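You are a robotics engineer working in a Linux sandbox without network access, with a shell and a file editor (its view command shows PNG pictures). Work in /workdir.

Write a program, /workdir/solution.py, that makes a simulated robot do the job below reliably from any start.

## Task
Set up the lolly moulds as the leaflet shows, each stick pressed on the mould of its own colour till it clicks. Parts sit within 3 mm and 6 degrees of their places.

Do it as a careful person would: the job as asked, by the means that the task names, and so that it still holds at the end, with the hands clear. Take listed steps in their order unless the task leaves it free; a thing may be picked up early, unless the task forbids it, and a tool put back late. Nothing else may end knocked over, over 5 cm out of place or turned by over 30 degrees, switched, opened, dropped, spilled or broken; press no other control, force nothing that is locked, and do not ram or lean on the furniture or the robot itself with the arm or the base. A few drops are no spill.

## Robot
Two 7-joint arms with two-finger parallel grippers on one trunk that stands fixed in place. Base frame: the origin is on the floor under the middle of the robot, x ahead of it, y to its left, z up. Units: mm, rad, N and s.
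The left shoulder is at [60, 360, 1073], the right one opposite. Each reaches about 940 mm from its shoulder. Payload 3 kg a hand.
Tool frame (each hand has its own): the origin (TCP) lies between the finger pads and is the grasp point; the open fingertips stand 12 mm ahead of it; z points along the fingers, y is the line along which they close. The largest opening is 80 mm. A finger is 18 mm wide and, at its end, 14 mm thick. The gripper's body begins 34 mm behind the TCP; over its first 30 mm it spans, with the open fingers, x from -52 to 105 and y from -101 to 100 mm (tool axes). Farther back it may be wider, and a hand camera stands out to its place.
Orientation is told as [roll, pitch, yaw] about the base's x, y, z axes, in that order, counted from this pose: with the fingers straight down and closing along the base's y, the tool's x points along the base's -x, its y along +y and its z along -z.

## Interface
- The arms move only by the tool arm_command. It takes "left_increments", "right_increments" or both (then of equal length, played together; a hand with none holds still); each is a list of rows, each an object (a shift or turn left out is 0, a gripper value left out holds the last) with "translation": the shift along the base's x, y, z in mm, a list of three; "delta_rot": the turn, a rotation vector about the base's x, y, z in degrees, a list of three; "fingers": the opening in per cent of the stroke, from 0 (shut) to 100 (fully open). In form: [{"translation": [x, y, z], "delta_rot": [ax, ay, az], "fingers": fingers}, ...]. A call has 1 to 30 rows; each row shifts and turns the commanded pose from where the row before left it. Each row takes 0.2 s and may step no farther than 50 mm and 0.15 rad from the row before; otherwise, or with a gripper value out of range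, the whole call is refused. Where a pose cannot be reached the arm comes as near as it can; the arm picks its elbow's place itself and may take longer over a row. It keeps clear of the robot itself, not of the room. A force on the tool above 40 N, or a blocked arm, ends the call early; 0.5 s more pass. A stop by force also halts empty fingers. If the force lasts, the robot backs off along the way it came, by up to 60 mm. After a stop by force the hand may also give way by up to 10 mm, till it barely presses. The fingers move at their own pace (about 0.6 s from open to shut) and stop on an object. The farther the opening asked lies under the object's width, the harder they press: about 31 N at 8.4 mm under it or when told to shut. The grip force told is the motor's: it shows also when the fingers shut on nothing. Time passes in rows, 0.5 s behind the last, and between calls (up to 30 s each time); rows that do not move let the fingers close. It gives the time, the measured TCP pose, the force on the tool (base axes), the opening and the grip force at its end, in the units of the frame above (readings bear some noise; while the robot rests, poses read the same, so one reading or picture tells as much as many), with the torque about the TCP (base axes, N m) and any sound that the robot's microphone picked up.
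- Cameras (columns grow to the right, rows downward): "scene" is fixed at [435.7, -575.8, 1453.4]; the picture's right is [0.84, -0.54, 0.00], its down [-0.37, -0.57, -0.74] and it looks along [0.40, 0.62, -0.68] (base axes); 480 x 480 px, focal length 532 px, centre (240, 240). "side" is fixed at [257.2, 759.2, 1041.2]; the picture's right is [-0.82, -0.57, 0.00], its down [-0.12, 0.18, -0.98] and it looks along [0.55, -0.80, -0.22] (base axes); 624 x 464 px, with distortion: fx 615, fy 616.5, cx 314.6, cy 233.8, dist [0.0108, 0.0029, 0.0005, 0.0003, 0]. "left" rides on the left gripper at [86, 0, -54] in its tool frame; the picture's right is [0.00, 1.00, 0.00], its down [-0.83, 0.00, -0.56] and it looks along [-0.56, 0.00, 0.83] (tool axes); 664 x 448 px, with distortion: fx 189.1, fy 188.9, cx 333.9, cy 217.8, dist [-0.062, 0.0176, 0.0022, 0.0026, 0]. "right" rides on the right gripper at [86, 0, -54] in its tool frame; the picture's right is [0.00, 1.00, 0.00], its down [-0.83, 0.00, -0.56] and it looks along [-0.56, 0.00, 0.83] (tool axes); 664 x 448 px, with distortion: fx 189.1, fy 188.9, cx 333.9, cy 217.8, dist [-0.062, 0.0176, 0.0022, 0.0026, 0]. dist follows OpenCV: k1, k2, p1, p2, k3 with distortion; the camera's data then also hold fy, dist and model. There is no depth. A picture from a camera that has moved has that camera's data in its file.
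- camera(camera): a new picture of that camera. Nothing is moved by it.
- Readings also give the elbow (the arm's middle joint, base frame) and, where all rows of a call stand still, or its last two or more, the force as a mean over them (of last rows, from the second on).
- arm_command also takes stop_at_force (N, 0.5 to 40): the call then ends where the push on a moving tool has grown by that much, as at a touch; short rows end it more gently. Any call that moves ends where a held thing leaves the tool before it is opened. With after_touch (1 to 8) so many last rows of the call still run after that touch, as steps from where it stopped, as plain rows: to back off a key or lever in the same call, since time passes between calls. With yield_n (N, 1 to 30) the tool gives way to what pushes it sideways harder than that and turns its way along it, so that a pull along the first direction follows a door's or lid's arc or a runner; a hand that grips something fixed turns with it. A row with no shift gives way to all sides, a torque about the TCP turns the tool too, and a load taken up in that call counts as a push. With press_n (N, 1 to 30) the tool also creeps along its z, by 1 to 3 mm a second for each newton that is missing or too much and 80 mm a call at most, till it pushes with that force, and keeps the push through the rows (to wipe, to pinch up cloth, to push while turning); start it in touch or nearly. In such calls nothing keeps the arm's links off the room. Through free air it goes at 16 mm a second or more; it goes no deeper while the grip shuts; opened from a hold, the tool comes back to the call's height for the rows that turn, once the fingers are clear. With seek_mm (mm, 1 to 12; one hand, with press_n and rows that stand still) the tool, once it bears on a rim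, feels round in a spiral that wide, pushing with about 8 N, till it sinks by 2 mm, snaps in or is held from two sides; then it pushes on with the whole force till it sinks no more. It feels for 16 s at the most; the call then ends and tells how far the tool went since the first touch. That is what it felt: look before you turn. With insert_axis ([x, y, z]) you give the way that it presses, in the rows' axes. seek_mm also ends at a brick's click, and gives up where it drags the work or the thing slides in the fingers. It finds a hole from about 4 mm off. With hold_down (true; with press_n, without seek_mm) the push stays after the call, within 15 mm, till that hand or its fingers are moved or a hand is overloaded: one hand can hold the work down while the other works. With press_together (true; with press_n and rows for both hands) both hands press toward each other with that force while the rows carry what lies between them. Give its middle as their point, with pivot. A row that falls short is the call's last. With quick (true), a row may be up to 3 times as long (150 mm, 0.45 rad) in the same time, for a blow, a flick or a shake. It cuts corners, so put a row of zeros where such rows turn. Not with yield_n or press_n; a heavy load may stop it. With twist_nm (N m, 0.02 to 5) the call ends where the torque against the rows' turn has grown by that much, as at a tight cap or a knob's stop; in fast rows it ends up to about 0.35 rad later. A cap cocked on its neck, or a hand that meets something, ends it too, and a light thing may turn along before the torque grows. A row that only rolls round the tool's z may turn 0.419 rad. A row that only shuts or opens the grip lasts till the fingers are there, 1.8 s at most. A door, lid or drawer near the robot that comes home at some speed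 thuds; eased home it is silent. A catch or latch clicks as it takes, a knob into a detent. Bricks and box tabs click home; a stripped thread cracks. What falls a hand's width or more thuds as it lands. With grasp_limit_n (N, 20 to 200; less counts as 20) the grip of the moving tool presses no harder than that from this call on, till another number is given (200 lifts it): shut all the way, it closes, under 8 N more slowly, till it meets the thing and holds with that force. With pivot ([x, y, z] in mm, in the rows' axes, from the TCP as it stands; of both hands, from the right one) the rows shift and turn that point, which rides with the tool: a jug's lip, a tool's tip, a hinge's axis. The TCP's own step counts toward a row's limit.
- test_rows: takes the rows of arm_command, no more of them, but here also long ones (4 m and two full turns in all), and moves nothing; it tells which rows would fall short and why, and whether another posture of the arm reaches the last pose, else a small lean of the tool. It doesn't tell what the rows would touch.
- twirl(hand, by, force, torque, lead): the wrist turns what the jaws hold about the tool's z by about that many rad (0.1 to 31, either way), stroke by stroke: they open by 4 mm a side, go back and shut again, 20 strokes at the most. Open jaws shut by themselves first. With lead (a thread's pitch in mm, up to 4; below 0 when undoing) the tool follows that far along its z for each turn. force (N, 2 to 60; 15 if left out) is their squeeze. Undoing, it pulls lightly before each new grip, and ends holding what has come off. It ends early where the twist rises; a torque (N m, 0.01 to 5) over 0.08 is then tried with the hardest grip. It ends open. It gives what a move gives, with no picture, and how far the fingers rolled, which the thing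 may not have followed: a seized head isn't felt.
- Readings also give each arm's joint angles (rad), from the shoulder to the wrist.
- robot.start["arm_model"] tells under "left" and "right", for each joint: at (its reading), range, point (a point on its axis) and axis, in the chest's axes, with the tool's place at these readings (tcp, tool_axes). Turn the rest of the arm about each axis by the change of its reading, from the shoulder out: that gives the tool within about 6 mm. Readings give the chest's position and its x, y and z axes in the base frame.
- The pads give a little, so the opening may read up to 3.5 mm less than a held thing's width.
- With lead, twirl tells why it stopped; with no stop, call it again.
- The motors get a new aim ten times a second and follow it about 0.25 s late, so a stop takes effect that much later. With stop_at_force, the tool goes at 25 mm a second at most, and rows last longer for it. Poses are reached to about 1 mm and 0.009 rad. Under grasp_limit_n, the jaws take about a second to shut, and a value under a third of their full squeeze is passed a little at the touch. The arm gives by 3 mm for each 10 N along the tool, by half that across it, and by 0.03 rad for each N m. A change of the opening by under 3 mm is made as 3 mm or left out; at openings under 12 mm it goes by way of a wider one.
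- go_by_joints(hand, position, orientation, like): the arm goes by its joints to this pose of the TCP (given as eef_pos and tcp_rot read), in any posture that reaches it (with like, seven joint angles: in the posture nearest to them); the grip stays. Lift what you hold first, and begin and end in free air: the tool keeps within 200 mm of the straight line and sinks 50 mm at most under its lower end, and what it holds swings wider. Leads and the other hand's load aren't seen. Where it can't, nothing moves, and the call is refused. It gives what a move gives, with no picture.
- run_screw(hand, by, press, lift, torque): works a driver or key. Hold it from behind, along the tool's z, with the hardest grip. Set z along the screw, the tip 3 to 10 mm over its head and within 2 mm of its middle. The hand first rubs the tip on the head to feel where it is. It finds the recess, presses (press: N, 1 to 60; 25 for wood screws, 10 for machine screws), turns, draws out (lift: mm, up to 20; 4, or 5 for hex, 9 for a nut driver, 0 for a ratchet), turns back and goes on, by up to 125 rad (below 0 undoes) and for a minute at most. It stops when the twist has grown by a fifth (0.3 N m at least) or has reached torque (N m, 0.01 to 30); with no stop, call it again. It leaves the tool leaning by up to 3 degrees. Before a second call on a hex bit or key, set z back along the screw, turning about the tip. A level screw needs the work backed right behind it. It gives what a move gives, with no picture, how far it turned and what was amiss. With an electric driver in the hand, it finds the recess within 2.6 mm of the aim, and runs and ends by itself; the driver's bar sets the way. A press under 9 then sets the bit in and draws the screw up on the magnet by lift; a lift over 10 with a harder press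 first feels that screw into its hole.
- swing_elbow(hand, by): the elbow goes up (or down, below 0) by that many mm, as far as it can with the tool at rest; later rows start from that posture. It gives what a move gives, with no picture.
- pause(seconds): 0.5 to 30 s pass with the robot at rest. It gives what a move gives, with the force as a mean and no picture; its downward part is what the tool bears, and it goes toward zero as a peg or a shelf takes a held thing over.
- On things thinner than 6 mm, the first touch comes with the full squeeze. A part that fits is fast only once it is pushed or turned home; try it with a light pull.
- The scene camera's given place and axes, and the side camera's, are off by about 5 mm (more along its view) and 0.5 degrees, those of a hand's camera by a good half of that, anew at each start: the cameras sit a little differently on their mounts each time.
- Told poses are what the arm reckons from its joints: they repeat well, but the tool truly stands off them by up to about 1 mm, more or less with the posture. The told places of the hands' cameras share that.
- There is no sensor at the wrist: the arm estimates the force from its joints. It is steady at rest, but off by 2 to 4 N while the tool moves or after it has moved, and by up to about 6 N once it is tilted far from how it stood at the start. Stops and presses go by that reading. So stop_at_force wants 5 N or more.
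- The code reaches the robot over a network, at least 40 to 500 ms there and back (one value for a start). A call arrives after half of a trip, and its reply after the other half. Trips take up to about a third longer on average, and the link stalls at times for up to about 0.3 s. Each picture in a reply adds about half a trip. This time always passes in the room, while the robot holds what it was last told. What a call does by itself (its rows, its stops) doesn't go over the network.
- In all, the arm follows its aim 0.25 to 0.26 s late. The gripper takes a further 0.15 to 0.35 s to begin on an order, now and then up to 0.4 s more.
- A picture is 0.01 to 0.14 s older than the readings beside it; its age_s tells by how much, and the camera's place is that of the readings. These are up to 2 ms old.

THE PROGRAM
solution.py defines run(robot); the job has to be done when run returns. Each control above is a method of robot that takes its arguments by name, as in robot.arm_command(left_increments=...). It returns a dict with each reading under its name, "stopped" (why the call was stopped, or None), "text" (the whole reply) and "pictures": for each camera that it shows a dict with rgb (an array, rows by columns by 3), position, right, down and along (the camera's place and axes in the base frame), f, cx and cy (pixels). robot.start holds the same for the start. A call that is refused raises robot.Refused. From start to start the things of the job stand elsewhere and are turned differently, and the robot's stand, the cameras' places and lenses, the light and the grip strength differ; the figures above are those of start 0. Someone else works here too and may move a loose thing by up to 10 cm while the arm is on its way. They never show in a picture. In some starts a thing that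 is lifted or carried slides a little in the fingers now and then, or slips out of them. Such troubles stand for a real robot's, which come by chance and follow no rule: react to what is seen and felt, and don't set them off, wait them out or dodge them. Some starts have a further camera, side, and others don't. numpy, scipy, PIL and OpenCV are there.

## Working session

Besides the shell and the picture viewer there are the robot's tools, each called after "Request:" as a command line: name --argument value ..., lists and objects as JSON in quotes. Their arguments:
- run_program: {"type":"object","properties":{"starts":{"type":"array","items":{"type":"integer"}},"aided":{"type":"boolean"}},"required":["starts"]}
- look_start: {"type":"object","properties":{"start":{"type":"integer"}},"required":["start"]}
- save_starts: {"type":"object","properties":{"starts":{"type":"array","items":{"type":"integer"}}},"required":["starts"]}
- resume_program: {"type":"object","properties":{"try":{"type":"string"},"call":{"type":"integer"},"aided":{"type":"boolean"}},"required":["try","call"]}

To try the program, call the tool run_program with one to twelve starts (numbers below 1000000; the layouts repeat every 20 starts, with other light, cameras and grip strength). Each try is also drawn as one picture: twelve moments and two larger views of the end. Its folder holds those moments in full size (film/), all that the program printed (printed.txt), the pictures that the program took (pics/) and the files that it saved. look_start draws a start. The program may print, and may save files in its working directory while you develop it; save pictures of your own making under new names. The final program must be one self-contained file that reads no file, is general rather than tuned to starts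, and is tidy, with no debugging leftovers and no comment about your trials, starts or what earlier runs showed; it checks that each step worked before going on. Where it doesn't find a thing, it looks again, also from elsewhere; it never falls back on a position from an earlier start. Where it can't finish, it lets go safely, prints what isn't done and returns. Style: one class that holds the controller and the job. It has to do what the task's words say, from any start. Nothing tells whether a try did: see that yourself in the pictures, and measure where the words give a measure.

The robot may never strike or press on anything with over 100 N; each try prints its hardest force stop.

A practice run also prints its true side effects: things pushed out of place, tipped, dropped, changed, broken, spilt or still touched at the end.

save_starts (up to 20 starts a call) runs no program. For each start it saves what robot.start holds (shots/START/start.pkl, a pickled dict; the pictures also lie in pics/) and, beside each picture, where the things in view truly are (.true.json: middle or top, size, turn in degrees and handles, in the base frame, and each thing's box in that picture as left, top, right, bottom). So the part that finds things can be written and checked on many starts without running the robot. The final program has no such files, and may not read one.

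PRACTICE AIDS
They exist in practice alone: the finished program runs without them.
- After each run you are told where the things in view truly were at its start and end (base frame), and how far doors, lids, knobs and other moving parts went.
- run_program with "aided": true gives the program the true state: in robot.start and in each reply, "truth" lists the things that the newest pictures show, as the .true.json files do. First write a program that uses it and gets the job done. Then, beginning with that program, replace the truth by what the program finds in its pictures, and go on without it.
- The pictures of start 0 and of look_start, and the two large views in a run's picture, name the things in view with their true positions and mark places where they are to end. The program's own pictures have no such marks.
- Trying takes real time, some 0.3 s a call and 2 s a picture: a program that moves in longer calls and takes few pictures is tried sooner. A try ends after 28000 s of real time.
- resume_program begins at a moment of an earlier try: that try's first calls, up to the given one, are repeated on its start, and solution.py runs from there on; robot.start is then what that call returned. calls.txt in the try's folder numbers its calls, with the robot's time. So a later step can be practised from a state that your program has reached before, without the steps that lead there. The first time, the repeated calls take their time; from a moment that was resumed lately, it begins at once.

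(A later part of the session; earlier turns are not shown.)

```bash
cd /workdir && cat src/e_job.py
```

```text
    # ------------------------------------------------------------------ planning

    def goal(self, part):
        """Where a part belongs, going by where the thing under it really is."""
        if part is self.plate:
            rot = self.stand.rot @ turn(UP * 180 * (part.rot[:, 0] @ self.stand.rot[:, 0] < 0))
            return self.stand.pos + PLATE_SEAT * UP, rot
        if part.kind == "stick":
            mould = self.support_of(part)
            pos, rot = self.goal(mould) if part.clicked else (mould.pos, mould.rot)
            return pos + MOULD_HEIGHT * rot[:, 2], np.eye(3)
        ahead = self.plate.rot @ turn(UP * 180 * (self.plate.rot[:, 0] @ self.stand.rot[:, 0] < 0))
        slot = [*self.slots[part.paint], MOULD_SEAT - PLATE_SEAT]
        return self.plate.pos + ahead @ slot, np.eye(3)

    def support_of(self, part):
        if part.kind == "stick":
            return self.parts[f"{part.paint} mould"]
        return self.stand if part is self.plate else self.plate

    def is_seated(self, part):
        """Whether a part sits level at its seat's height, which it can do only in its seat."""
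        pos, rot = self.goal(part)
        off = part.pos - pos
        turned = np.linalg.norm(turn_of(part.rot @ rot.T)) if part is self.plate else lean_of(part)
        return bool(np.hypot(*off[:2]) < 7 and abs(off[2]) < 3.5 and turned < 5)

    def in_place(self, part):
        return part.seen and (part.clicked or part.kind != "stick") and self.is_seated(part)

    def free_spots(self, part, hand):
        """A few clear spots on the work top, among the things, that this hand reaches."""
        points = self.obstacles(part)[:, :2]
        spots = np.mgrid[ROOM[0, 0]:ROOM[1, 0]:15, ROOM[0, 1]:ROOM[1, 1]:15].reshape(2, -1).T
        spots = spots[[cv2.pointPolygonTest(self.work_area, tuple(s), True) > 15 for s in spots]]
        room = np.array([np.linalg.norm(points - spot, axis=1).min() for spot in spots])
        off_stand = abs((spots - self.stand.pos[:2]) @ self.stand.rot[:2, :2]) > [67, 112]
        far = np.linalg.norm(spots - SHOULDER[hand][:2], axis=1)
        merit = np.minimum(room, 90) - 0.05 * np.linalg.norm(spots - part.pos[:2], axis=1)
        for fallen in self.steps():
            if fallen.seen and fallen is not part and lean_of(fallen) > 40:
                merit -= np.maximum(160 - np.linalg.norm(spots - fallen.pos[:2], axis=1), 0)
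        merit[(room < 40) | (far > 770) | ~off_stand.any(1)] = -np.inf
        chosen = []
        while len(chosen) < 3 and np.isfinite(merit.max(initial=-np.inf)):
            chosen.append(np.r_[spots[merit.argmax()], self.floor])
            merit[np.linalg.norm(spots - chosen[-1][:2], axis=1) < 50] = -np.inf
        return chosen

    def resting_poses(self, part, hand, purpose):
        """The poses that a part could be put in for one of the purposes."""
        if purpose == "goal":
            return [self.goal(part)]
        poses = []
        if part is self.plate:
            return poses
        if purpose == "upright" and part.kind == "stick":  # with its stem in its mould or the rack
            places = []
            if self.in_place(self.support_of(part)):
                places += [self.goal(part)[0] + height * UP for height in (20, 28, 34)]
            taken = np.array([other.pos for other in self.steps() if other.seen])
            empty = [hole for hole in self.rack.holes
                     if np.linalg.norm(taken - hole, axis=1).min() > 40]
            places += [hole + height * UP for height in (4, 20) for hole in empty]
            return [(place, np.eye(3)) for place in places]
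        for spot in self.free_spots(part, hand):
            lying = 85 if part.kind == "mould" else 114
            lean = {"upright": 0, "lying": lying, "upside down": 180}[purpose]
            for around in (25, 0, 55) if purpose == "lying" else (0,):
                rot = turn(UP * (bearing(hand, spot) + SIDE[hand] * around)) @ turn([0, -lean, 0])
                pos = spot - MIDDLE[part.kind] * rot[:, 2] * [1, 1, 0]
                poses.append((pos - UP * (self.fine[part.kind].place @ rot[2]).min(), rot))
        return poses

    def plan_placing(self, held, purpose, poses, points):
        """The best (cost, tool pose) that brings a held part to one of the poses, or None."""
        part, hand = held.part, held.hand
        grip_lean = angle_between(held.rot[:, 2], -UP)
        if purpose in ("goal", "upright") and not held.by_top:
            return None
        if purpose == "goal" and grip_lean > (38 if part.kind == "stick" else 52):
            return None
        spins = turn(np.outer(np.arange(0, 360, 180 if part.kind in FLAT else 6), UP))
        options = []
        for rank, (pos, rot) in enumerate(poses):
            rots = rot @ spins @ held.rot.T
            places = pos - rots @ held.pos
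            costs = strain(hand, places, rots) + 3 * rank
            options += [(costs[k], places[k], rots[k]) for k in np.argsort(costs)[:20]]
        best = None
        for cost, pos, rot in sorted(options, key=lambda option: option[0]):
            if cost >= (best[0] if best else np.inf):
                break
            path = [(pos + UP * rise, rot) for rise in (0, 20, 45)]
            gap = self.clearance(hand, path, held.width + 12, points, self.floor - 2)
            cost += 2 * max(7 - gap, 0)
            if gap > 2.5 and (not best or cost < best[0]):
                best = cost, (pos, rot)
        return best

    @staticmethod
    def holds(part):
        """The ways in which the fingers fit a part, each with the tool poses all round its axis."""
        standing = lean_of(part) < 40 or part.kind in FLAT
        spins, axis = np.arange(0, 360, 180 if part.kind in FLAT else 8), part.rot[:, 2]
        leans = (22, 28, 34, 15, 8, 0, 42) if standing else range(-180, 180, 8)
        backs = (0,) if standing else (0, 4, 8)  # how far the fingers stay short of the axis
        for lean, back, (height, width, opening, cost) in product(leans, backs, HOLDS[part.kind]):
            rots = part.rot @ tool_rot(spins, lean)
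            yield Record(places=part.pos + height * axis - back * rots[:, :, 2], rots=rots,
                         width=width, opening=opening, cost=cost + back + 0.3 * abs(lean - 22),
                         squeeze=np.eye(3), by_top=height > 21, style=(height, back, lean))
        if not standing:
            height, width, opening, radius, skews = END_HOLDS[part.kind]
            for roll, tip, yaw in product((-90, 90), skews, skews):
                square, squeeze = part.rot @ tool_rot(spins, 90, roll), turn([tip, 0, yaw])
                rots = square @ squeeze
                places = part.pos + height * axis - radius * square[:, :, 2] - 3 * rots[:, :, 2]
                yield Record(places=places, rots=rots, width=width, opening=opening,
                             cost=50 + 0.6 * (abs(tip) + abs(yaw)), squeeze=squeeze, by_top=False,
                             style=(roll, tip, yaw, "endwise"))

    def grasps(self, part):
        """All the grasps in an arm's range that keep off the part and the floor, cheapest first."""
        own, grasps = self.cloud(part), []
        floor = min(self.floor, own[:, 2].min())
        along_axis = lean_of(part) < 40 and part.kind not in FLAT
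        for hold in self.holds(part):
            places, rots, boxes = hold.places, hold.rots, hand_boxes(hold.opening)
            lowest = (corners_of(boxes).reshape(-1, 3) @ rots[:, 2].T).min(0) + places[:, 2]
            usable = (rots[:, 2, 2] < -0.55) & (lowest > floor + 1.2)
            in_hand = (own - places[0]) @ rots[0] @ hold.squeeze.T
            if not usable.any() or gap_to_boxes(boxes, in_hand).min() < 1.2:
                continue
            for hand in SIDE:
                costs = hold.cost + strain(hand, places, rots)
                costs += 6 * (hand != self.hand) + 30 * abs(rots[:, 2, 1])
                for failed in part.failed_grasps:
                    costs += 25 * (np.linalg.norm(rots - failed, axis=(1, 2)) < 0.6)
                for k in np.flatnonzero(usable & np.isfinite(costs)):
                    grasp = Record(**vars(hold), part=part, hand=hand, tool=(places[k], rots[k]))
                    between_fingers = unit(UP - rots[k, 2, 1] * rots[k, :, 1])
                    grasp.away = part.rot[:, 2] if along_axis else between_fingers
                    grasp.pos = hold.squeeze @ rots[k].T @ (part.pos - places[k])
                    grasp.rot, grasp.cost = hold.squeeze @ rots[k].T @ part.rot, costs[k]
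                    grasps.append(grasp)
        return sorted(grasps, key=lambda grasp: grasp.cost)

    def room_for(self, grasp, points):
        """The gap to the points that a grasp and the way to it leave."""
        pos, rot = grasp.tool
        path = [(pos + rise * grasp.away, rot) for rise in (0, 15, 35, 70)]
        return self.clearance(grasp.hand, path, grasp.opening, points, self.floor - 12)

    def plan_grasp(self, part, purposes):
        """A grasp that is free and in reach and lets the part be put where it is of most use."""
        points, grasps, gaps = self.obstacles(part), self.grasps(part), {}
        for purpose in purposes:
            poses = {hand: self.resting_poses(part, hand, purpose) for hand in SIDE}
            placings, options = {}, []
            for number, grasp in enumerate(grasps):
                if len(options) >= 12 and grasp.cost > min(option[0] for option in options):
                    break
                if number not in gaps:
                    gaps[number] = self.room_for(grasp, points)
                if gaps[number] < 2:
                    continue
                key = grasp.hand, grasp.style
                if key not in placings or part is self.plate:
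                    placings[key] = self.plan_placing(grasp, purpose, poses[grasp.hand], points)
                if placings[key]:
                    cost = grasp.cost + placings[key][0] + 2 * max(9 - gaps[number], 0)
                    options.append((cost, grasp))
            for _, grasp in sorted(options, key=lambda option: option[0])[:25]:
                pos, rot = grasp.tool
                self.use(grasp.hand)
                if self.can_reach((pos + 75 * grasp.away, rot), grasp.tool):
                    grasp.purposes = purposes
                    return grasp
        return None

    def in_the_way(self, part):
        """The fewest loose things that have to go before a part can be taken."""
        loose = [p for p in self.steps() if p.seen and p is not part and not self.in_place(p)]
        fixed, clouds = self.obstacles(part, *loose), [self.cloud(other) for other in loose]
        options = [[other for other, cloud in zip(loose, clouds) if self.room_for(grasp, cloud) < 2]
                   for grasp in self.grasps(part)[::3] if self.room_for(grasp, fixed) > 3]
        return min(filter(None, options), key=len, default=[])

    def next_grasp(self):
        """What to take next: a part of the leaflet's first open step, or what is in its way."""
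        for stage in self.stages():
            due = [part for part in stage if part.seen and part.tries < MAX_TRIES
                   and not self.in_place(part)
                   and (part is self.plate or self.in_place(self.support_of(part)))]
            for part in sorted(due, key=lambda part: len(part.failed_grasps)):
                if grasp := self.plan_grasp(part, PURPOSES):
                    return grasp
            for other in (other for part in due for other in self.in_the_way(part)):
                if other.tries < MAX_TRIES and (grasp := self.plan_grasp(other, PURPOSES[1:])):
                    return grasp
        return None

    # ------------------------------------------------------------------ handling

    def take(self, grasp):
        """Go to a part and close on it. False if it is no longer where it was."""
        part, (pos, rot) = grasp.part, grasp.tool
        planned = Record(**vars(part))
        for rise, back in ((75, 15), (30, 0), (0, 0)):
            shift = part.pos - planned.pos
            twist = part.rot @ planned.rot.T if part.kind in FLAT else np.eye(3)
            pose = (pos + shift + rise * grasp.away - back * camera_side(rot), twist @ rot)
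            if back:
                self.travel(pose, opening=grasp.opening)
            elif rise:
                self.move(pose, step=25)
            elif self.feel_towards(pose, 10, 9) > 4.5:
                raise RuntimeError(f"the hand met something on its way to the {part.name}")
            if not self.state["stopped"]:
                self.settle(pose, 2, 1.5)
            view = self.look()
            before = Record(**vars(part))
            part.seen = free = self.follow(part, view) or part.due < 20  # hidden from this side
            if back:
                for other in self.parts.values():
                    near = other.seen and np.linalg.norm(other.pos - part.pos) < 190
                    if near and other is not part and not self.is_covered(other):
                        if not self.track(other, [view]) and other.due > 40:
                            self.follow(other, view)
                free = free and self.room_for(grasp, self.obstacles(part)) > 1
            turned = np.linalg.norm(turn_of(part.rot @ before.rot.T)) * (part.kind in FLAT)
            if not free or np.linalg.norm(part.pos - before.pos) > 3.5 or turned > 3:
                self.move((pose[0] + (75 - rise) * grasp.away, pose[1]), step=20)
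                return False
        self.grip(0)
        if not -4 < self.width() - grasp.width < 3:
            self.grip(grasp.opening)
            raise RuntimeError(f"the fingers did not close well on the {part.name}")
        pos, rot = grasp.origin = self.tool()
        into_hand = grasp.squeeze @ rot.T
        grasp.pos[::2] = into_hand[::2] @ (part.pos - pos)  # across them, the fingers centre it
        grasp.rot, grasp.width = into_hand @ part.rot, self.width()
        self.held = grasp
        return True

    def check_grip(self, view, noise=1.6):
        """Measure how the part sits in the fingers. True if it has clearly slid."""
        held, part = self.held, self.held.part
        pos, rot = view.tool

        def fit(down, sideways, tipping):
            trial = Record(**vars(part))
            trial.pos = part.pos - down * UP + sideways * camera_side(rot)
            prior = (trial.pos, trial.rot, rot, (3, 1, 3, 0.15, tipping, 0.3))
            self.refine([trial], [view], [prior], (10, 7, 4, 3, 2, 2))
            return trial

        best = near = fit(0, 0, 0.3)
        for tipping in (0.3, 6):  # it has slid far, or turned, only if that fits much better
            if best.support < 0.8:
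                trials = [fit(down, sideways, tipping) for down in (-5, 0, 6, 12, 18)
                          for sideways in (-7, 0, 7)]
                trial = max(trials, key=self.credit)
                gain = trial.support - best.support
                if gain > max(0.12, 5 / max(trial.due, 1)) and trial.due > 0.6 * near.due:
                    best = trial
        if not self.confirmed(best):
            return False
        slid = best is not near or np.linalg.norm(best.pos - part.pos) > noise
        if slid:
            part.pos, part.rot = best.pos, best.rot
        else:
            part.pos = part.pos + 0.3 * (best.pos - part.pos)
        held.pos, held.rot = (part.pos - pos) @ rot, rot.T @ part.rot
        return slid

    def tool_for(self, pose, like):
        """The tool pose that brings the held part to a pose, turned much like the given one."""
        held = self.held
        rot = like @ held.rot
        if held.part.kind in FLAT:
            rot = min((pose[1] @ turn(UP * half) for half in (0, 180)),
                      key=lambda option: np.linalg.norm(option - rot))
        else:
            rot = turn(swing_between(rot[:, 2], pose[1][:, 2])) @ rot
        rot = rot @ held.rot.T
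        return pose[0] - rot @ held.pos, rot

    def let_go(self):
        """Open the fingers just enough and draw the hand up and away from the part."""
        held, self.held = self.held, None
        pos, rot = self.tool()
        self.grip(held.width + 12)
        self.move((pos + 30 * UP, rot), (pos + 70 * UP - 12 * camera_side(rot), rot), step=20)

    def unhook(self):
        """Raise a stick whose stem lies under the rack's top, turning it up about its collar."""
        held, (pos, rot) = self.held, self.tool()
        collar, swing = held.part.pos, swing_between(held.part.rot[:, 2], UP)
        swing *= 1 - 15 / np.linalg.norm(swing)
        path = [(collar + 14 * share * UP + turn(share * swing) @ (pos - collar),
                 turn(share * swing) @ rot) for share in np.linspace(0.125, 1, 8)]
        points = self.obstacles(held.part)
        while path and self.clearance(self.hand, path[-1:], held.width, points, self.floor) < 2:
            path.pop()
        if path and not self.move(*path, step=4, stop_at_force=25):
            raise RuntimeError(f"the {held.part.name} is caught")
        held.away, held.origin = UP, self.tool()
        return held.origin

    def carry(self):
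        """Lift the held part and put it in its place, or else down where it can be taken better."""
        held, part = self.held, self.held.part
        pos, rot = self.tool()
        if self.mould_round(part) is self.support_of(part):
            return self.insert(rot)
        if lean_of(part) > 25 and self.depth_in_rack(part.pos - STEM_LENGTH * part.rot[:, 2]) > 3:
            pos, rot = self.unhook()
        if self.feel_towards((pos + 12 * held.away, rot), 6, 22) > 4.5:
            raise RuntimeError(f"the {part.name} is caught")
        self.move((pos + 60 * held.away, rot), step=25)
        self.check_grip(self.look())
        points = self.obstacles(part)
        for purpose in held.purposes:
            poses = self.resting_poses(part, self.hand, purpose)
            while poses:
                plan = self.plan_placing(held, purpose, poses, points)
                if plan and self.can_reach((plan[1][0] + 50 * UP, plan[1][1]), plan[1]):
                    put = self.put_in_place if purpose == "goal" else self.put_aside
                    return put(plan[1])
                poses = poses[1:] if plan else []
        raise RuntimeError(f"the {part.name} cannot be put anywhere as it is held")

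    def put_aside(self, pose):
        held, part = self.held, self.held.part
        rest = (pose[0] + pose[1] @ held.pos, pose[1] @ held.rot)
        self.reach((pose[0] + 35 * UP, pose[1]))
        if self.check_grip(self.look()):
            pose = self.tool_for(rest, pose[1])
            self.move((pose[0] + 30 * UP, pose[1]), step=15)
        self.feel_towards(pose, 6, 6)
        self.let_go()
        self.study(part)
        part.seen = part.seen and part.support > SURE

    def put_in_place(self, pose):
        """From a little way off, measure the target and the held part in one picture; go in."""
        part, below = self.held.part, self.support_of(self.held.part)
        back = {"plate": 105, "mould": 10, "stick": 20}[part.kind] * camera_side(pose[1])
        points = self.obstacles(part)
        for rise in range(40, 200, 6):
            path = [(pose[0] + rise * UP - share * back, pose[1]) for share in (1, 0.5, 0)]
            if self.clearance(self.hand, path, self.width(), points, self.floor, self.held) > 13:
                break
        self.reach(path[0])
        for _ in range(6):
            view = self.look()
            self.check_grip(view)
            before = below.pos
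            if part.kind == "stick" and not any(self.track(p, [view]) for p in (self.plate, below)):
                self.follow(self.plate, view)
            if not self.follow(below, view):
                below.seen = False
                raise RuntimeError(f"the {below.name} is not to be seen where it was")
            if np.linalg.norm(below.pos - before) < 3.5:
                break
            pose = self.tool_for(self.goal(part), pose[1])
            self.reach((pose[0] + rise * UP - back, pose[1]))
        pose = self.tool_for(self.goal(part), pose[1])
        self.move((pose[0] + rise * UP, pose[1]), step=25)
        self.insert(pose[1])

    def insert(self, like):
        """Hover just short of the fit, check the grip once more and lower the part till it sits."""
        part = self.held.part
        hover = {"plate": 22, "mould": 42, "stick": 22}[part.kind]
        for attempt in range(3):
            if self.mould_round(part):  # lifting the stick would lift the mould
                hover = np.clip(part.pos[2] - self.goal(part)[0][2] + 2, 2, 22)
            for _ in range(4):
                pos, rot = self.tool_for(self.goal(part), like)
                self.move((pos + hover * UP, rot), step=15)
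                self.settle((pos + hover * UP, rot), 0.45, 0.3)
                if not self.check_grip(self.look(), noise=1.0 if attempt else 2.3):
                    break
            pos, rot = self.tool_for(self.goal(part), like)
            if part.kind == "stick":
                clicked, home = self.press((pos, rot))
                seated = clicked or (home and (part.clicked or attempt > 0))
            else:
                self.move((pos - 6 * UP, rot), step=4, stop_at_force=7)
                seated = self.tool()[0][2] - pos[2] < 2.5
            if seated:
                break
        else:
            raise RuntimeError(f"the {part.name} does not go into its place")
        self.let_go()
        part.pos, part.rot = self.goal(part)
        part.clicked = part.kind == "stick"
        view = self.look()
        if part is not self.plate:
            self.track(self.plate, [view])
        self.check_seat(part, [view])

    def press(self, pose):
        """Push a stick down, harder and harder. Tells if it clicked and if it went all the way."""
        force = f"{self.hand}_contact_force"
        idle, depth = self.state[force][2], 1.0
        free = self.move((pose[0] - depth * UP, pose[1]), step=3, stop_at_force=28)
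        while free and depth < 28:
            if self.state.get("heard") or self.state[force][2] - idle > 28:
                break
            self.command([{"translation": [0, 0, -2.5]}])
            depth += 2.5
        clicked = any(sound in str(self.state.get("heard")) for sound in ("snap", "click"))
        height = self.tool()[0][2] - pose[0][2]
        if free:
            self.command([{"translation": [0, 0, max(height + depth, 0) / 2]}] * 2)
        return clicked, height < 1

    def check_seat(self, part, views):
        """See that a part sits where it should; in doubt, look at it closely."""
        if not (self.track(part, views, (3, 3, 1, 1, 1, 3)) and self.in_place(part)):
            self.study(part)
        if self.in_place(part):  # then it stands level, at its seat's height
            top = part.pos + MOULD_HEIGHT * (part.kind == "mould") * (part.rot[:, 2] - UP)
            part.pos = np.r_[top[:2], self.goal(part)[0][2]]
            part.rot = turn(swing_between(part.rot[:, 2], UP)) @ part.rot
        elif part.clicked and part.seen and not self.mould_round(part):
            part.clicked = self.support_of(part).seen = False

    def make_safe(self):
        """Put a held part back where it came from, then raise the hand and draw it back."""
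        for _ in range(2):
            try:
                if self.held and self.mould_round(self.held.part):
                    self.let_go()
                if self.held:
                    held, (pos, rot) = self.held, self.tool()
                    if np.linalg.norm(pos - held.origin[0]) > 15:
                        self.move((pos + 30 * UP, rot), step=15, stop_at_force=25)
                        self.reach((held.origin[0] + 55 * held.away, held.origin[1]))
                    self.feel_towards(held.origin, 5, 7)
                    self.let_go()
                if self.hand:
                    pos, rot = self.tool()
                    self.move((pos + UP * np.clip(self.floor + 150 - pos[2], 0, 90), rot), step=20)
                return self.park()
            except (RuntimeError, self.robot.Refused) as trouble:
                print(f"Trouble: {trouble}.")
        if self.held:
            self.let_go()

    # ------------------------------------------------------------------ the job

    def stages(self):
        """The leaflet's steps: the plate, the back and the front row of moulds, then of sticks."""
        rows = list(self.slots)[:3], list(self.slots)[3:]
        return [[self.plate]] + [[self.parts[f"{colour} {kind}"] for colour in row]
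                                 for kind in ("mould", "stick") for row in rows]

    def steps(self):
        return sum(self.stages(), [])

    def inspect(self):
        """Look the set over from three sides. True if all that was in place still is."""
        placed = [part for part in self.steps() if self.in_place(part)]
        self.use(self.hand or "left")
        views = [self.look_at(self.stand.pos + 70 * UP, look) for look in CLOSE_LOOKS]
        for part in placed:
            if not self.is_covered(part):
                self.check_seat(part, views)
        return all(self.in_place(part) for part in placed)

    def advance(self):
        """Find what has got lost, then move one part on. False when nothing more can be done."""
        grasp = None
        try:
            for part in reversed(self.parts.values()):
                if not part.seen and part.searches < 2:
                    self.find_again(part)
                    return True
            grasp = self.next_grasp()
            if not grasp:
                return not self.inspect()
            grasp.part.tries += 1
            if self.take(grasp):
                self.carry()
            elif not grasp.part.seen:
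                grasp.part.failed_grasps.append(grasp.tool[1])
        except (RuntimeError, self.robot.Refused) as trouble:
            print(f"Trouble: {trouble}.")
            self.make_safe()
            if grasp and grasp.part.seen:  # it was not a slip, so the grasp may be to blame
                grasp.part.failed_grasps.append(grasp.tool[1])
                grasp.part.seen = False
        return True

    def run(self):
        try:
            self.survey()
            self.read_leaflet()
            for _ in range(120):
                if not self.advance():
                    break
        except (RuntimeError, self.robot.Refused) as trouble:
            print(f"Trouble: {trouble}.")
        self.make_safe()
        left = [part.name for part in self.steps() if not self.in_place(part)]
        if left or not self.slots:
            print("Not done:", ", ".join(left) if self.slots else "the whole set")
        else:
            print("Done: the plate, six moulds and six sticks are in place.")


def run(robot):
    LollyMoulds(robot).run()
```

```bash
cd /workdir && cat src/a_head.py src/b_arm.py
```

```text
"""Set up the lolly moulds as the leaflet shows.

Every part is found by fitting a model of its shape to the pictures of the hand cameras.
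Units are mm and N; angles are in degrees unless a name says otherwise.
"""
from itertools import product
from types import SimpleNamespace as Record

import cv2
import numpy as np
from scipy import ndimage
from scipy.spatial.transform import Rotation

UP = np.array([0.0, 0.0, 1.0])
FINGERS_DOWN = np.diag([-1.0, 1.0, -1.0])
SIDE = {"left": 1, "right": -1}
SHOULDER = {hand: np.array([60.0, 360.0 * side, 1073.0]) for hand, side in SIDE.items()}
ARM_LENGTH = 708.0  # shoulder to wrist, with the elbow still a little bent
REST = np.array([690.0, 390.0, 1000.0])  # where the left hand waits; the right one mirrors it
EASY_POSTURE = [-0.6, 0.3, 0.55, 2.05, -0.3, 0.6, -2.9]  # joint angles there, in rad
ROOM = np.array([[520.0, -560.0, 640.0], [1000.0, 560.0, 880.0]])  # where things are looked for

# A paint is a region of the plane (log red/green, log green/blue): all a*x + b*y + c > 0.
PAINTS = {
    "red": [(8, 0, -4.8), (4, -10, 0)],
    "orange": [(14, -0.7, -5.7), (-4, 10, 0)],
    "yellow": [(0, 6, -4.1), (-14, 1.0, 4.2), (8, 0, 0.4)],
    "green": [(-6, 0, -1.0), (0, 6, -0.8)],
    "blue": [(-6, 0, -0.6), (0, -6, -1.0)],
    "purple": [(6, 0, -0.8), (0, -6, -1.1)],
    "white": [(-14, 0, 1.5), (20, 0, 1.2), (0, -10, 2.2), (0, 30, -1.8)],
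    "grey": [(-14, 0, 1.4), (20, 0, 1.6), (0, -10, 1.8), (0, 15, 1.8)],
}
TINTS = {"red": (1.1, 0.1), "orange": (0.7, 1.1), "yellow": (0.2, 1.35),
         "green": (-0.6, 0.6), "blue": (-0.6, -0.6), "purple": (0.5, -0.7)}
COLOURS = list(TINTS)

# Shapes are made of (form, x, y, bottom, top, a, b): a box has the half sides a and b,
# a cone or a hole has the radius a at its bottom and b at its top.
SLOTS = [(x, y) for x in (36.0, -36.0) for y in (-63.0, 0.0, 63.0)]  # back row first
POSTS = [(x, y) for x in (54.0, -54.0) for y in (-100.0, 100.0)]
SHAPES = {
    "mould": [("cone", 0, 0, 0, 66, 13.6, 19.1), ("hole", 0, 0, 4, 66, 10.3, 15.5)],
    "stick": [("cone", 0, 0, 0, 4, 21.4, 21.4), ("cone", 0, 0, 4, 28, 9, 9),
              ("cone", 0, 0, 28, 32, 9, 7.8), ("cone", 0, 0, -5, 0, 14.5, 14.5),
              ("cone", 0, 0, -42, -5, 3.2, 3.2)],
    "plate": [("box", 0, 0, 0, 5, 67, 112), ("box", 0, 0, 5, 28, 7, 25)]
    + [("hole", x, y, 0, 5, 16.7, 16.7) for x, y in SLOTS]
    + [("hole", x, y, 0, 5, 4.8, 4.8) for x, y in POSTS],
    "stand": [("box", 0, 0, 0, 7.5, 66.1, 111.2)]
    + [("cone", x, y, 7.5, 36, 7, 7) for x, y in POSTS]
    + [("cone", x, y, 36, 50, 3.5, 3.5) for x, y in POSTS],
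}
MIDDLE = {"mould": 36.0, "stick": 8.0, "plate": 5.0, "stand": 7.5}  # on the shape's axis
FLAT = ("plate", "stand")
PLATE_SEAT, MOULD_SEAT = 36.0, 8.0  # above the stand's foot
MOULD_HEIGHT, STEM_LENGTH = 66.0, 42.0
RACK_RIM = 39.0  # how far the rack reaches beyond the middles of its outer holes

# Where a part may be held: height on its axis, width there, opening for it and a cost.
HOLDS = {
    "plate": [(23, 50, 66, 0)],
    "mould": [(57, 37.6, 52, 0), (57, 37.6, 45, 4), (45, 35.6, 46, 6), (20, 31, 42, 12)],
    "stick": [(22, 17.6, 34, 0), (22, 17.6, 26, 4), (2, 42.8, 52, 25), (-26, 6.4, 18, 30)],
}
# A fallen part may also be held end to end: height, width and opening as above, how far from the
# axis, and by how many degrees the fingers may be askew, since they turn the part as they close.
END_HOLDS = {
    "mould": (33, 66, 80, 8, (0, -10, 10)),
    "stick": (0, 6.5, 28, 21.4, (0, -20, 20, -36, 36)),
}
# How a part is put down, best first. All but the first serve to get a better grip on it.
PURPOSES = ("goal", "upright", "lying", "upside down")
MAX_TRIES = 14  # for each part
SURE = 0.72  # once this share of a part's outline is found, it is not looked for elsewhere

# Viewpoints. High: x, y, heading and lean of the left hand, in rounds; the right mirrors them.
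HIGH_LOOKS = [[(680, 330, 10, 30), (760, 240, -5, 34), (700, 130, -30, 30)],
              [(600, 420, 15, 35), (760, 380, 20, 28), (640, 250, 10, 20)],
              [(620, 160, -10, 35), (760, 120, -15, 30), (680, 20, -30, 30)]]
# Round a spot: degrees from its far side at which the camera stands, the lean and its direction.
CALIBRATION_LOOKS = [(-10, 8, 0), (65, 35, 65), (130, 14, 0), (180, -25, 0), (240, 35, -75)]
CLOSE_LOOKS = [(0, 12, 0), (110, 12, 0), (220, 12, 0)]
# Towards the back of the table: x, y, height over it and heading.
LEAFLET_LOOKS = [(850, -130, 170, 0), (860, -60, 150, 10), (850, -220, 160, 5),
                 (830, 60, 170, 15), (850, 150, 170, -10), (850, 280, 170, 0),
                 (840, 400, 170, 10), (840, -380, 170, -10)]


def unit(v):
    return v / np.maximum(np.linalg.norm(v, axis=-1, keepdims=True), 1e-9)


def turn(vector):
    """The rotation matrix of a rotation vector in degrees."""
    return Rotation.from_rotvec(vector, degrees=True).as_matrix()


def turn_of(matrix):
    return Rotation.from_matrix(matrix).as_rotvec(degrees=True)


def angle_between(a, b):
    return np.degrees(np.arccos(np.clip(np.sum(unit(a) * unit(b), axis=-1), -1, 1)))


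def lean_of(part):
    return angle_between(part.rot[:, 2], UP)


def middle_of(part):
    return part.pos + part.rot[:, 2] * MIDDLE[part.kind]


def depth_in(shape, points):
    """How deep the points lie in a shape; outside it, about minus their distance."""
    depth = np.full(points.shape[:-1], -np.inf)
    for form, x, y, bottom, top, a, b in shape:
        dx, dy, z = points[..., 0] - x, points[..., 1] - y, points[..., 2]
        if form == "box":
            wall = np.minimum(a - abs(dx), b - abs(dy))
        else:
            wall = a + (b - a) * np.clip((z - bottom) / (top - bottom), 0, 1) - np.hypot(dx, dy)
        if form == "hole":
            depth = np.minimum(depth, np.maximum(-wall, bottom - 1 - z))
        else:
            depth = np.maximum(depth, np.minimum(wall, np.minimum(z - bottom, top - z)))
    return depth


def edges_of(shape, facets, spacing):
    """Points on a shape's convex edges, each with its two faces. Round walls count as facets."""
    rows = []
    for form, x, y, bottom, top, a, b in shape:
        levels = ((bottom, a, -UP), (top, b, UP))
        if form == "box":
            for out in np.array([[1.0, 0, 0], [-1, 0, 0], [0, 1, 0], [0, -1, 0]]):
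                along = np.cross(UP, out)
                half = abs(along @ [a, b, 0])
                count = max(1, round(2 * half / spacing))
                for s in (np.arange(count) + 0.5) * 2 * half / count - half:
                    for z, _, cap in levels:
                        place = [x, y, z] + out * [a, b, 0] + along * s
                        rows.append((place, along, cap, out, 2 * half / count, False))
            continue
        count = facets if a > 8 else facets // 3
        slope, step = (b - a) / (top - bottom), 360 / count
        sign = -1 if form == "hole" else 1
        for k in range(count):
            out, before, after = (turn(UP * step * (k + d))[:, 0] for d in (0, -0.5, 0.5))
            for z, radius, cap in levels:
                rows.append(([x, y, z] + out * radius, np.cross(UP, out), cap,
                             sign * unit(out - slope * UP), radius * np.radians(step), sign < 0))
            pieces = round((top - bottom) / spacing) if form == "cone" else 0
            for s in (np.arange(pieces) + 0.5) / max(pieces, 1):
                place = [x, y, bottom + s * (top - bottom)] + out * (a + s * (b - a))
                rows.append((place, unit(UP + slope * out), unit(before - slope * UP),
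                             unit(after - slope * UP), (top - bottom) / pieces, False))
    place, along, face, wall, length, in_hole = (np.array(column) for column in zip(*rows))
    out = unit(face + wall)
    keep = depth_in(shape, place - out) > 0
    for beside in (out, out + 2 * (face - wall), out - 2 * (face - wall)):
        keep &= depth_in(shape, place + 0.5 * beside) < 0
    return Record(place=place[keep], along=along[keep], face=face[keep], wall=wall[keep],
                  out=out[keep], length=length[keep], in_hole=in_hole[keep])


def finger_boxes(opening, spare=0.0):
    """Both fingers as boxes (low corner, high corner) in the tool frame."""
    one = np.array([((-7.5, 0, -6), (7.5, 14, 10.5)), ((-7.5, 8, -18), (7.5, 24, -5)),
                    ((-9.5, 11, -40), (9.5, 29, -16))]) + [0, opening / 2, 0]
    one += np.array([[-1, 0, -1], [1, 0, 1]]) * spare
    other = one.copy()
    other[:, :, 1] = -one[:, ::-1, 1]
    return np.r_[one, other]


def hand_boxes(opening):
    """The fingers, the gripper's body, its cable, the camera with its arm, and the wrist."""
    return np.r_[finger_boxes(opening, 1.5),
                 [((-23, -101, -60), (23, 101, -35)), ((-32, -101, -110), (32, 101, -60)),
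                  ((-52, -20, -110), (0, 20, -75)), ((68, -16, -110), (112, 16, -48)),
                  ((0, -10, -110), (70, 10, -65)), ((-55, -55, -260), (55, 55, -110))]]


def gap_to_boxes(boxes, points):
    points = points[..., None, :]
    return np.maximum(boxes[:, 0] - points, points - boxes[:, 1]).max(-1).min(-1)


def without_holes(kind):
    return [piece for piece in SHAPES[kind] if piece[0] != "hole"]


def corners_of(boxes):
    picks = np.array(np.meshgrid([0, 1], [0, 1], [0, 1])).reshape(3, 8).T
    return boxes[:, picks, [0, 1, 2]]


def tool_rot(heading, lean, around=0):
    """Fingers down and leaning on along the heading; the camera stands round from the far side."""
    angles = np.stack(np.broadcast_arrays(heading, -lean, 180.0 + around), axis=-1)
    return Rotation.from_euler("ZYZ", angles, degrees=True).as_matrix() @ FINGERS_DOWN


def camera_side(rot):
    """The level direction from a tool's fingers to its camera."""
    return unit(rot[:, 0] * [1, 1, 0])


def swing_between(a, b):
    """The shortest turn from direction a to direction b, as a rotation vector."""
    return unit(np.cross(a, b)) * angle_between(a, b)[..., None]


def bearing(hand, pos):
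    return np.degrees(np.arctan2(pos[..., 1] - SHOULDER[hand][1], pos[..., 0] - SHOULDER[hand][0]))


def swing_and_roll(hand, pos, rot):
    """A tool's lean and its roll about the fingers, counted as the last joint counts it."""
    swing = swing_between(-UP, rot[..., 2])
    level = turn(-swing) @ rot @ FINGERS_DOWN
    twist = np.degrees(np.arctan2(level[..., 1, 0], level[..., 0, 0]))
    return swing, (SIDE[hand] * (twist - bearing(hand, pos)) + 225) % 360 - 225


def poses_between(hand, start, end, step, turn_step):
    """Poses along a straight move, rolling the way round that the wrist allows."""
    (swing0, roll0), (swing1, roll1) = (swing_and_roll(hand, *pose) for pose in (start, end))
    twist0, twist1 = (bearing(hand, pose[0]) + SIDE[hand] * roll
                      for pose, roll in ((start, roll0), (end, roll1)))
    arc = np.linalg.norm(swing1 - swing0) + abs(twist1 - twist0)
    count = int(max(np.linalg.norm(end[0] - start[0]) / step, arc / turn_step)) + 1
    return [(start[0] + s * (end[0] - start[0]), turn(swing0 + s * (swing1 - swing0))
             @ turn(UP * (twist0 + s * (twist1 - twist0))) @ FINGERS_DOWN)
            for s in np.arange(1, count + 1) / count]


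def wrist_of(hand, pos, rot):
    fingers = rot[..., 2]
    flange = pos - 207 * fingers
    back = (SHOULDER[hand] - flange) * [1, 1, 0]
    return flange + 88 * unit(back - fingers * np.sum(back * fingers, axis=-1, keepdims=True))


def strain(hand, pos, rot):
    """How awkward tool poses are for an arm; infinite where it cannot take them."""
    stretch = np.linalg.norm(wrist_of(hand, pos, rot) - SHOULDER[hand], axis=-1)
    swing, roll = swing_and_roll(hand, pos, rot)
    possible = (stretch < ARM_LENGTH) & (abs(roll + 45) < 158) & (rot[..., 2, 2] < 0.12)
    possible &= abs(pos[..., 1]) < ROOM[1, 1] - 30
    steep = np.maximum(np.linalg.norm(swing, axis=-1) - 50, 0)
    cost = 0.5 * np.maximum(stretch - 690, 0) + 0.08 * abs(roll + 178 - steep) + 0.3 * steep
    return np.where(possible, cost, np.inf)


class LollyMoulds:
    """Finds the parts, reads the leaflet and puts the set together, checking every step."""

    def __init__(self, robot):
        self.robot, self.state = robot, robot.start
        self.rng = np.random.default_rng(0)
        self.fine, self.coarse, self.skin = (
            {kind: edges_of(shape, *grain) for kind, shape in SHAPES.items()}
            for grain in ((36, 6), (12, 16), (18, 10)))
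        things = [("plate", "plate", "white"), ("stand", "stand", "grey")]
        things += [(f"{c} {kind}", kind, c) for kind in ("mould", "stick") for c in COLOURS]
        self.parts = {name: Record(name=name, kind=kind, paint=paint, pos=np.zeros(3),
                                   rot=np.eye(3), seen=False, clicked=False, support=0, due=0,
                                   tries=0, searches=0, failed_grasps=[])
                      for name, kind, paint in things}
        self.plate, self.stand = self.parts["plate"], self.parts["stand"]
        self.whites = {hand: [] for hand in SIDE}
        self.mounts = {hand: (np.zeros(3), np.eye(3)) for hand in SIDE}
        self.slack = 2.8  # pixels by which an edge may miss; less once the cameras are calibrated
        self.slots = {}  # colour: place on the stand, as the leaflet shows it
        self.floor = ROOM[1, 2]  # the height of the work top; out of caution high until it is seen
        self.rack = Record(pos=np.zeros(3), rot=np.eye(3), shape=[], top=np.zeros((0, 3)), holes=[])
        self.work_area = None
        self.hand = None  # the hand that is out over the work top
        self.held = None  # what it holds and how

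    # ------------------------------------------------------------------ moving

    def tool(self):
        """The working hand's measured position and rotation."""
        angles = self.state[f"{self.hand}_tcp_rot"]
        return (np.array(self.state[f"{self.hand}_eef_pos"], dtype=float),
                Rotation.from_euler("xyz", angles).as_matrix() @ FINGERS_DOWN)

    def width(self):
        return self.state[f"{self.hand}_width"]

    def rows_through(self, poses, step, turn_step):
        rows, last = [], self.tool()
        for end in poses:
            for pose in poses_between(self.hand, last, end, step, turn_step):
                rows.append({"translation": (pose[0] - last[0]).tolist(),
                             "delta_rot": turn_of(pose[1] @ last[1].T).tolist()})
                last = pose
        return rows

    def command(self, rows, **options):
        """Play rows. True if they ran to their end, False at a touch that was asked for."""
        for first in range(0, len(rows), 30):
            self.state = self.robot.arm_command(
                **{f"{self.hand}_increments": rows[first:first + 30]}, **options)
            stopped = self.state["stopped"]
            if self.held:
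                held, (pos, rot) = self.held, self.tool()
                held.part.pos, held.part.rot = pos + rot @ held.pos, rot @ held.rot
                if "left the tool" in str(stopped) or self.width() < max(held.width - 4.5, 1.5):
                    held.part.seen, self.held = False, None
                    raise RuntimeError(f"the {held.part.name} left the fingers")
            if stopped and "as was asked" not in str(stopped):
                raise RuntimeError(f"the {self.hand} hand was stopped: {stopped}")
            if stopped:
                return False
        return True

    def move(self, *poses, step=40.0, opening=None, **options):
        rows = self.rows_through(poses, step, 7.5)
        if opening is not None:
            rows[0]["fingers"] = opening / 0.8
        return self.command(rows, **options)

    def feel_towards(self, pose, step, force):
        """Move until the pose or a touch, and tell how far short the hand has stayed."""
        for _ in range(2):  # the force is only an estimate: a touch has to be felt twice
            if self.move(pose, step=step, stop_at_force=force) or self.is_at(pose, 4.5):
                break
        return np.linalg.norm(self.tool()[0] - pose[0])

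    def is_at(self, pose, distance=6.0, angle=3.0):
        pos, rot = self.tool()
        return (np.linalg.norm(pos - pose[0]) < distance
                and np.linalg.norm(turn_of(rot @ pose[1].T)) < angle)

    def settle(self, pose, *within):
        """Take out the error that a move leaves; it is trouble if the hand stays far off."""
        for _ in range(2):
            if not self.is_at(pose, *within):
                self.move(pose, step=10)
        if not self.is_at(pose):
            raise RuntimeError(f"the {self.hand} hand fell short of its aim")

    def grip(self, opening):
        self.command([{"fingers": opening / 0.8}])

    def can_reach(self, *poses):
        rows = self.rows_through(poses, 150, 25)
        try:
            reply = self.robot.test_rows(**{f"{self.hand}_increments": rows})
        except self.robot.Refused:
            return False
        return "fall short" not in reply["text"]

    def cloud(self, part):
        return self.skin[part.kind].place @ part.rot.T + part.pos

    def obstacles(self, *but):
        clouds = [self.cloud(part) for part in self.parts.values()
                  if part.seen and not any(part is other for other in but)]
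        return np.concatenate(clouds + [self.rack.top])

    def clearance(self, hand, poses, opening, points, floor, held=None):
        """The least gap that the hand, and what it holds, leaves to the points and the floor."""
        boxes = hand_boxes(opening)
        corners = corners_of(boxes).reshape(-1, 3)
        gap = np.inf
        for pos, rot in poses:
            wrist = wrist_of(hand, pos, rot)
            local = (points[points[:, 2] > pos[2] - 130] - pos) @ rot
            close = local[np.abs(local[:, :2]).max(1, initial=0) < 135]
            gap = min(gap, gap_to_boxes(boxes, close).min(initial=30),
                      np.linalg.norm(points - wrist, axis=1).min(initial=999) - 62,
                      min((corners @ rot[2]).min() + pos[2], wrist[2] - 62) - floor)
            if held:
                depth = depth_in(without_holes(held.part.kind), (local - held.pos) @ held.rot)
                gap = min(gap, -depth.max(initial=-30))
            if gap < 0:
                break
        return gap

    def travel(self, pose, opening=None):
        """Go to a pose, rising on the way as far as it takes to pass over everything."""
        start = self.tool()
        points = self.obstacles(self.held and self.held.part)
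        widest = max(self.width(), opening or 0)
        for level in min(start[0][2], pose[0][2]) + np.arange(0, 200, 8):
            ends = [(pos + UP * max(level - pos[2], 0), rot) for pos, rot in (start, pose)]
            across = ends[:1] + poses_between(self.hand, *ends, 15, 10)
            if self.clearance(self.hand, across, widest, points, self.floor, self.held) > 12:
                break
        self.move(*ends, pose, opening=opening)

    def reach(self, pose, opening=None):
        self.travel(pose, opening)
        self.settle(pose)

    def park(self):
        """Draw the working hand back to its own side, and unwind the arm if it has got twisted."""
        if self.hand:
            rest = (REST * [1, SIDE[self.hand], 1], tool_rot(0, 15))
            self.travel(rest, opening=80)
            twist = np.abs(np.subtract(self.state[f"{self.hand}_joint angles"], EASY_POSTURE)).max()
            if twist > 0.6 and self.tool()[0][2] > REST[2] - 60:
                angles = Rotation.from_matrix(rest[1] @ FINGERS_DOWN).as_euler("xyz")
                self.state = self.robot.go_by_joints(
                    hand=self.hand, position=rest[0].tolist(), orientation=angles.tolist(),
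                    like=EASY_POSTURE)
        self.hand = None

    def use(self, hand):
        if hand != self.hand:
            self.park()
            self.hand = hand
```

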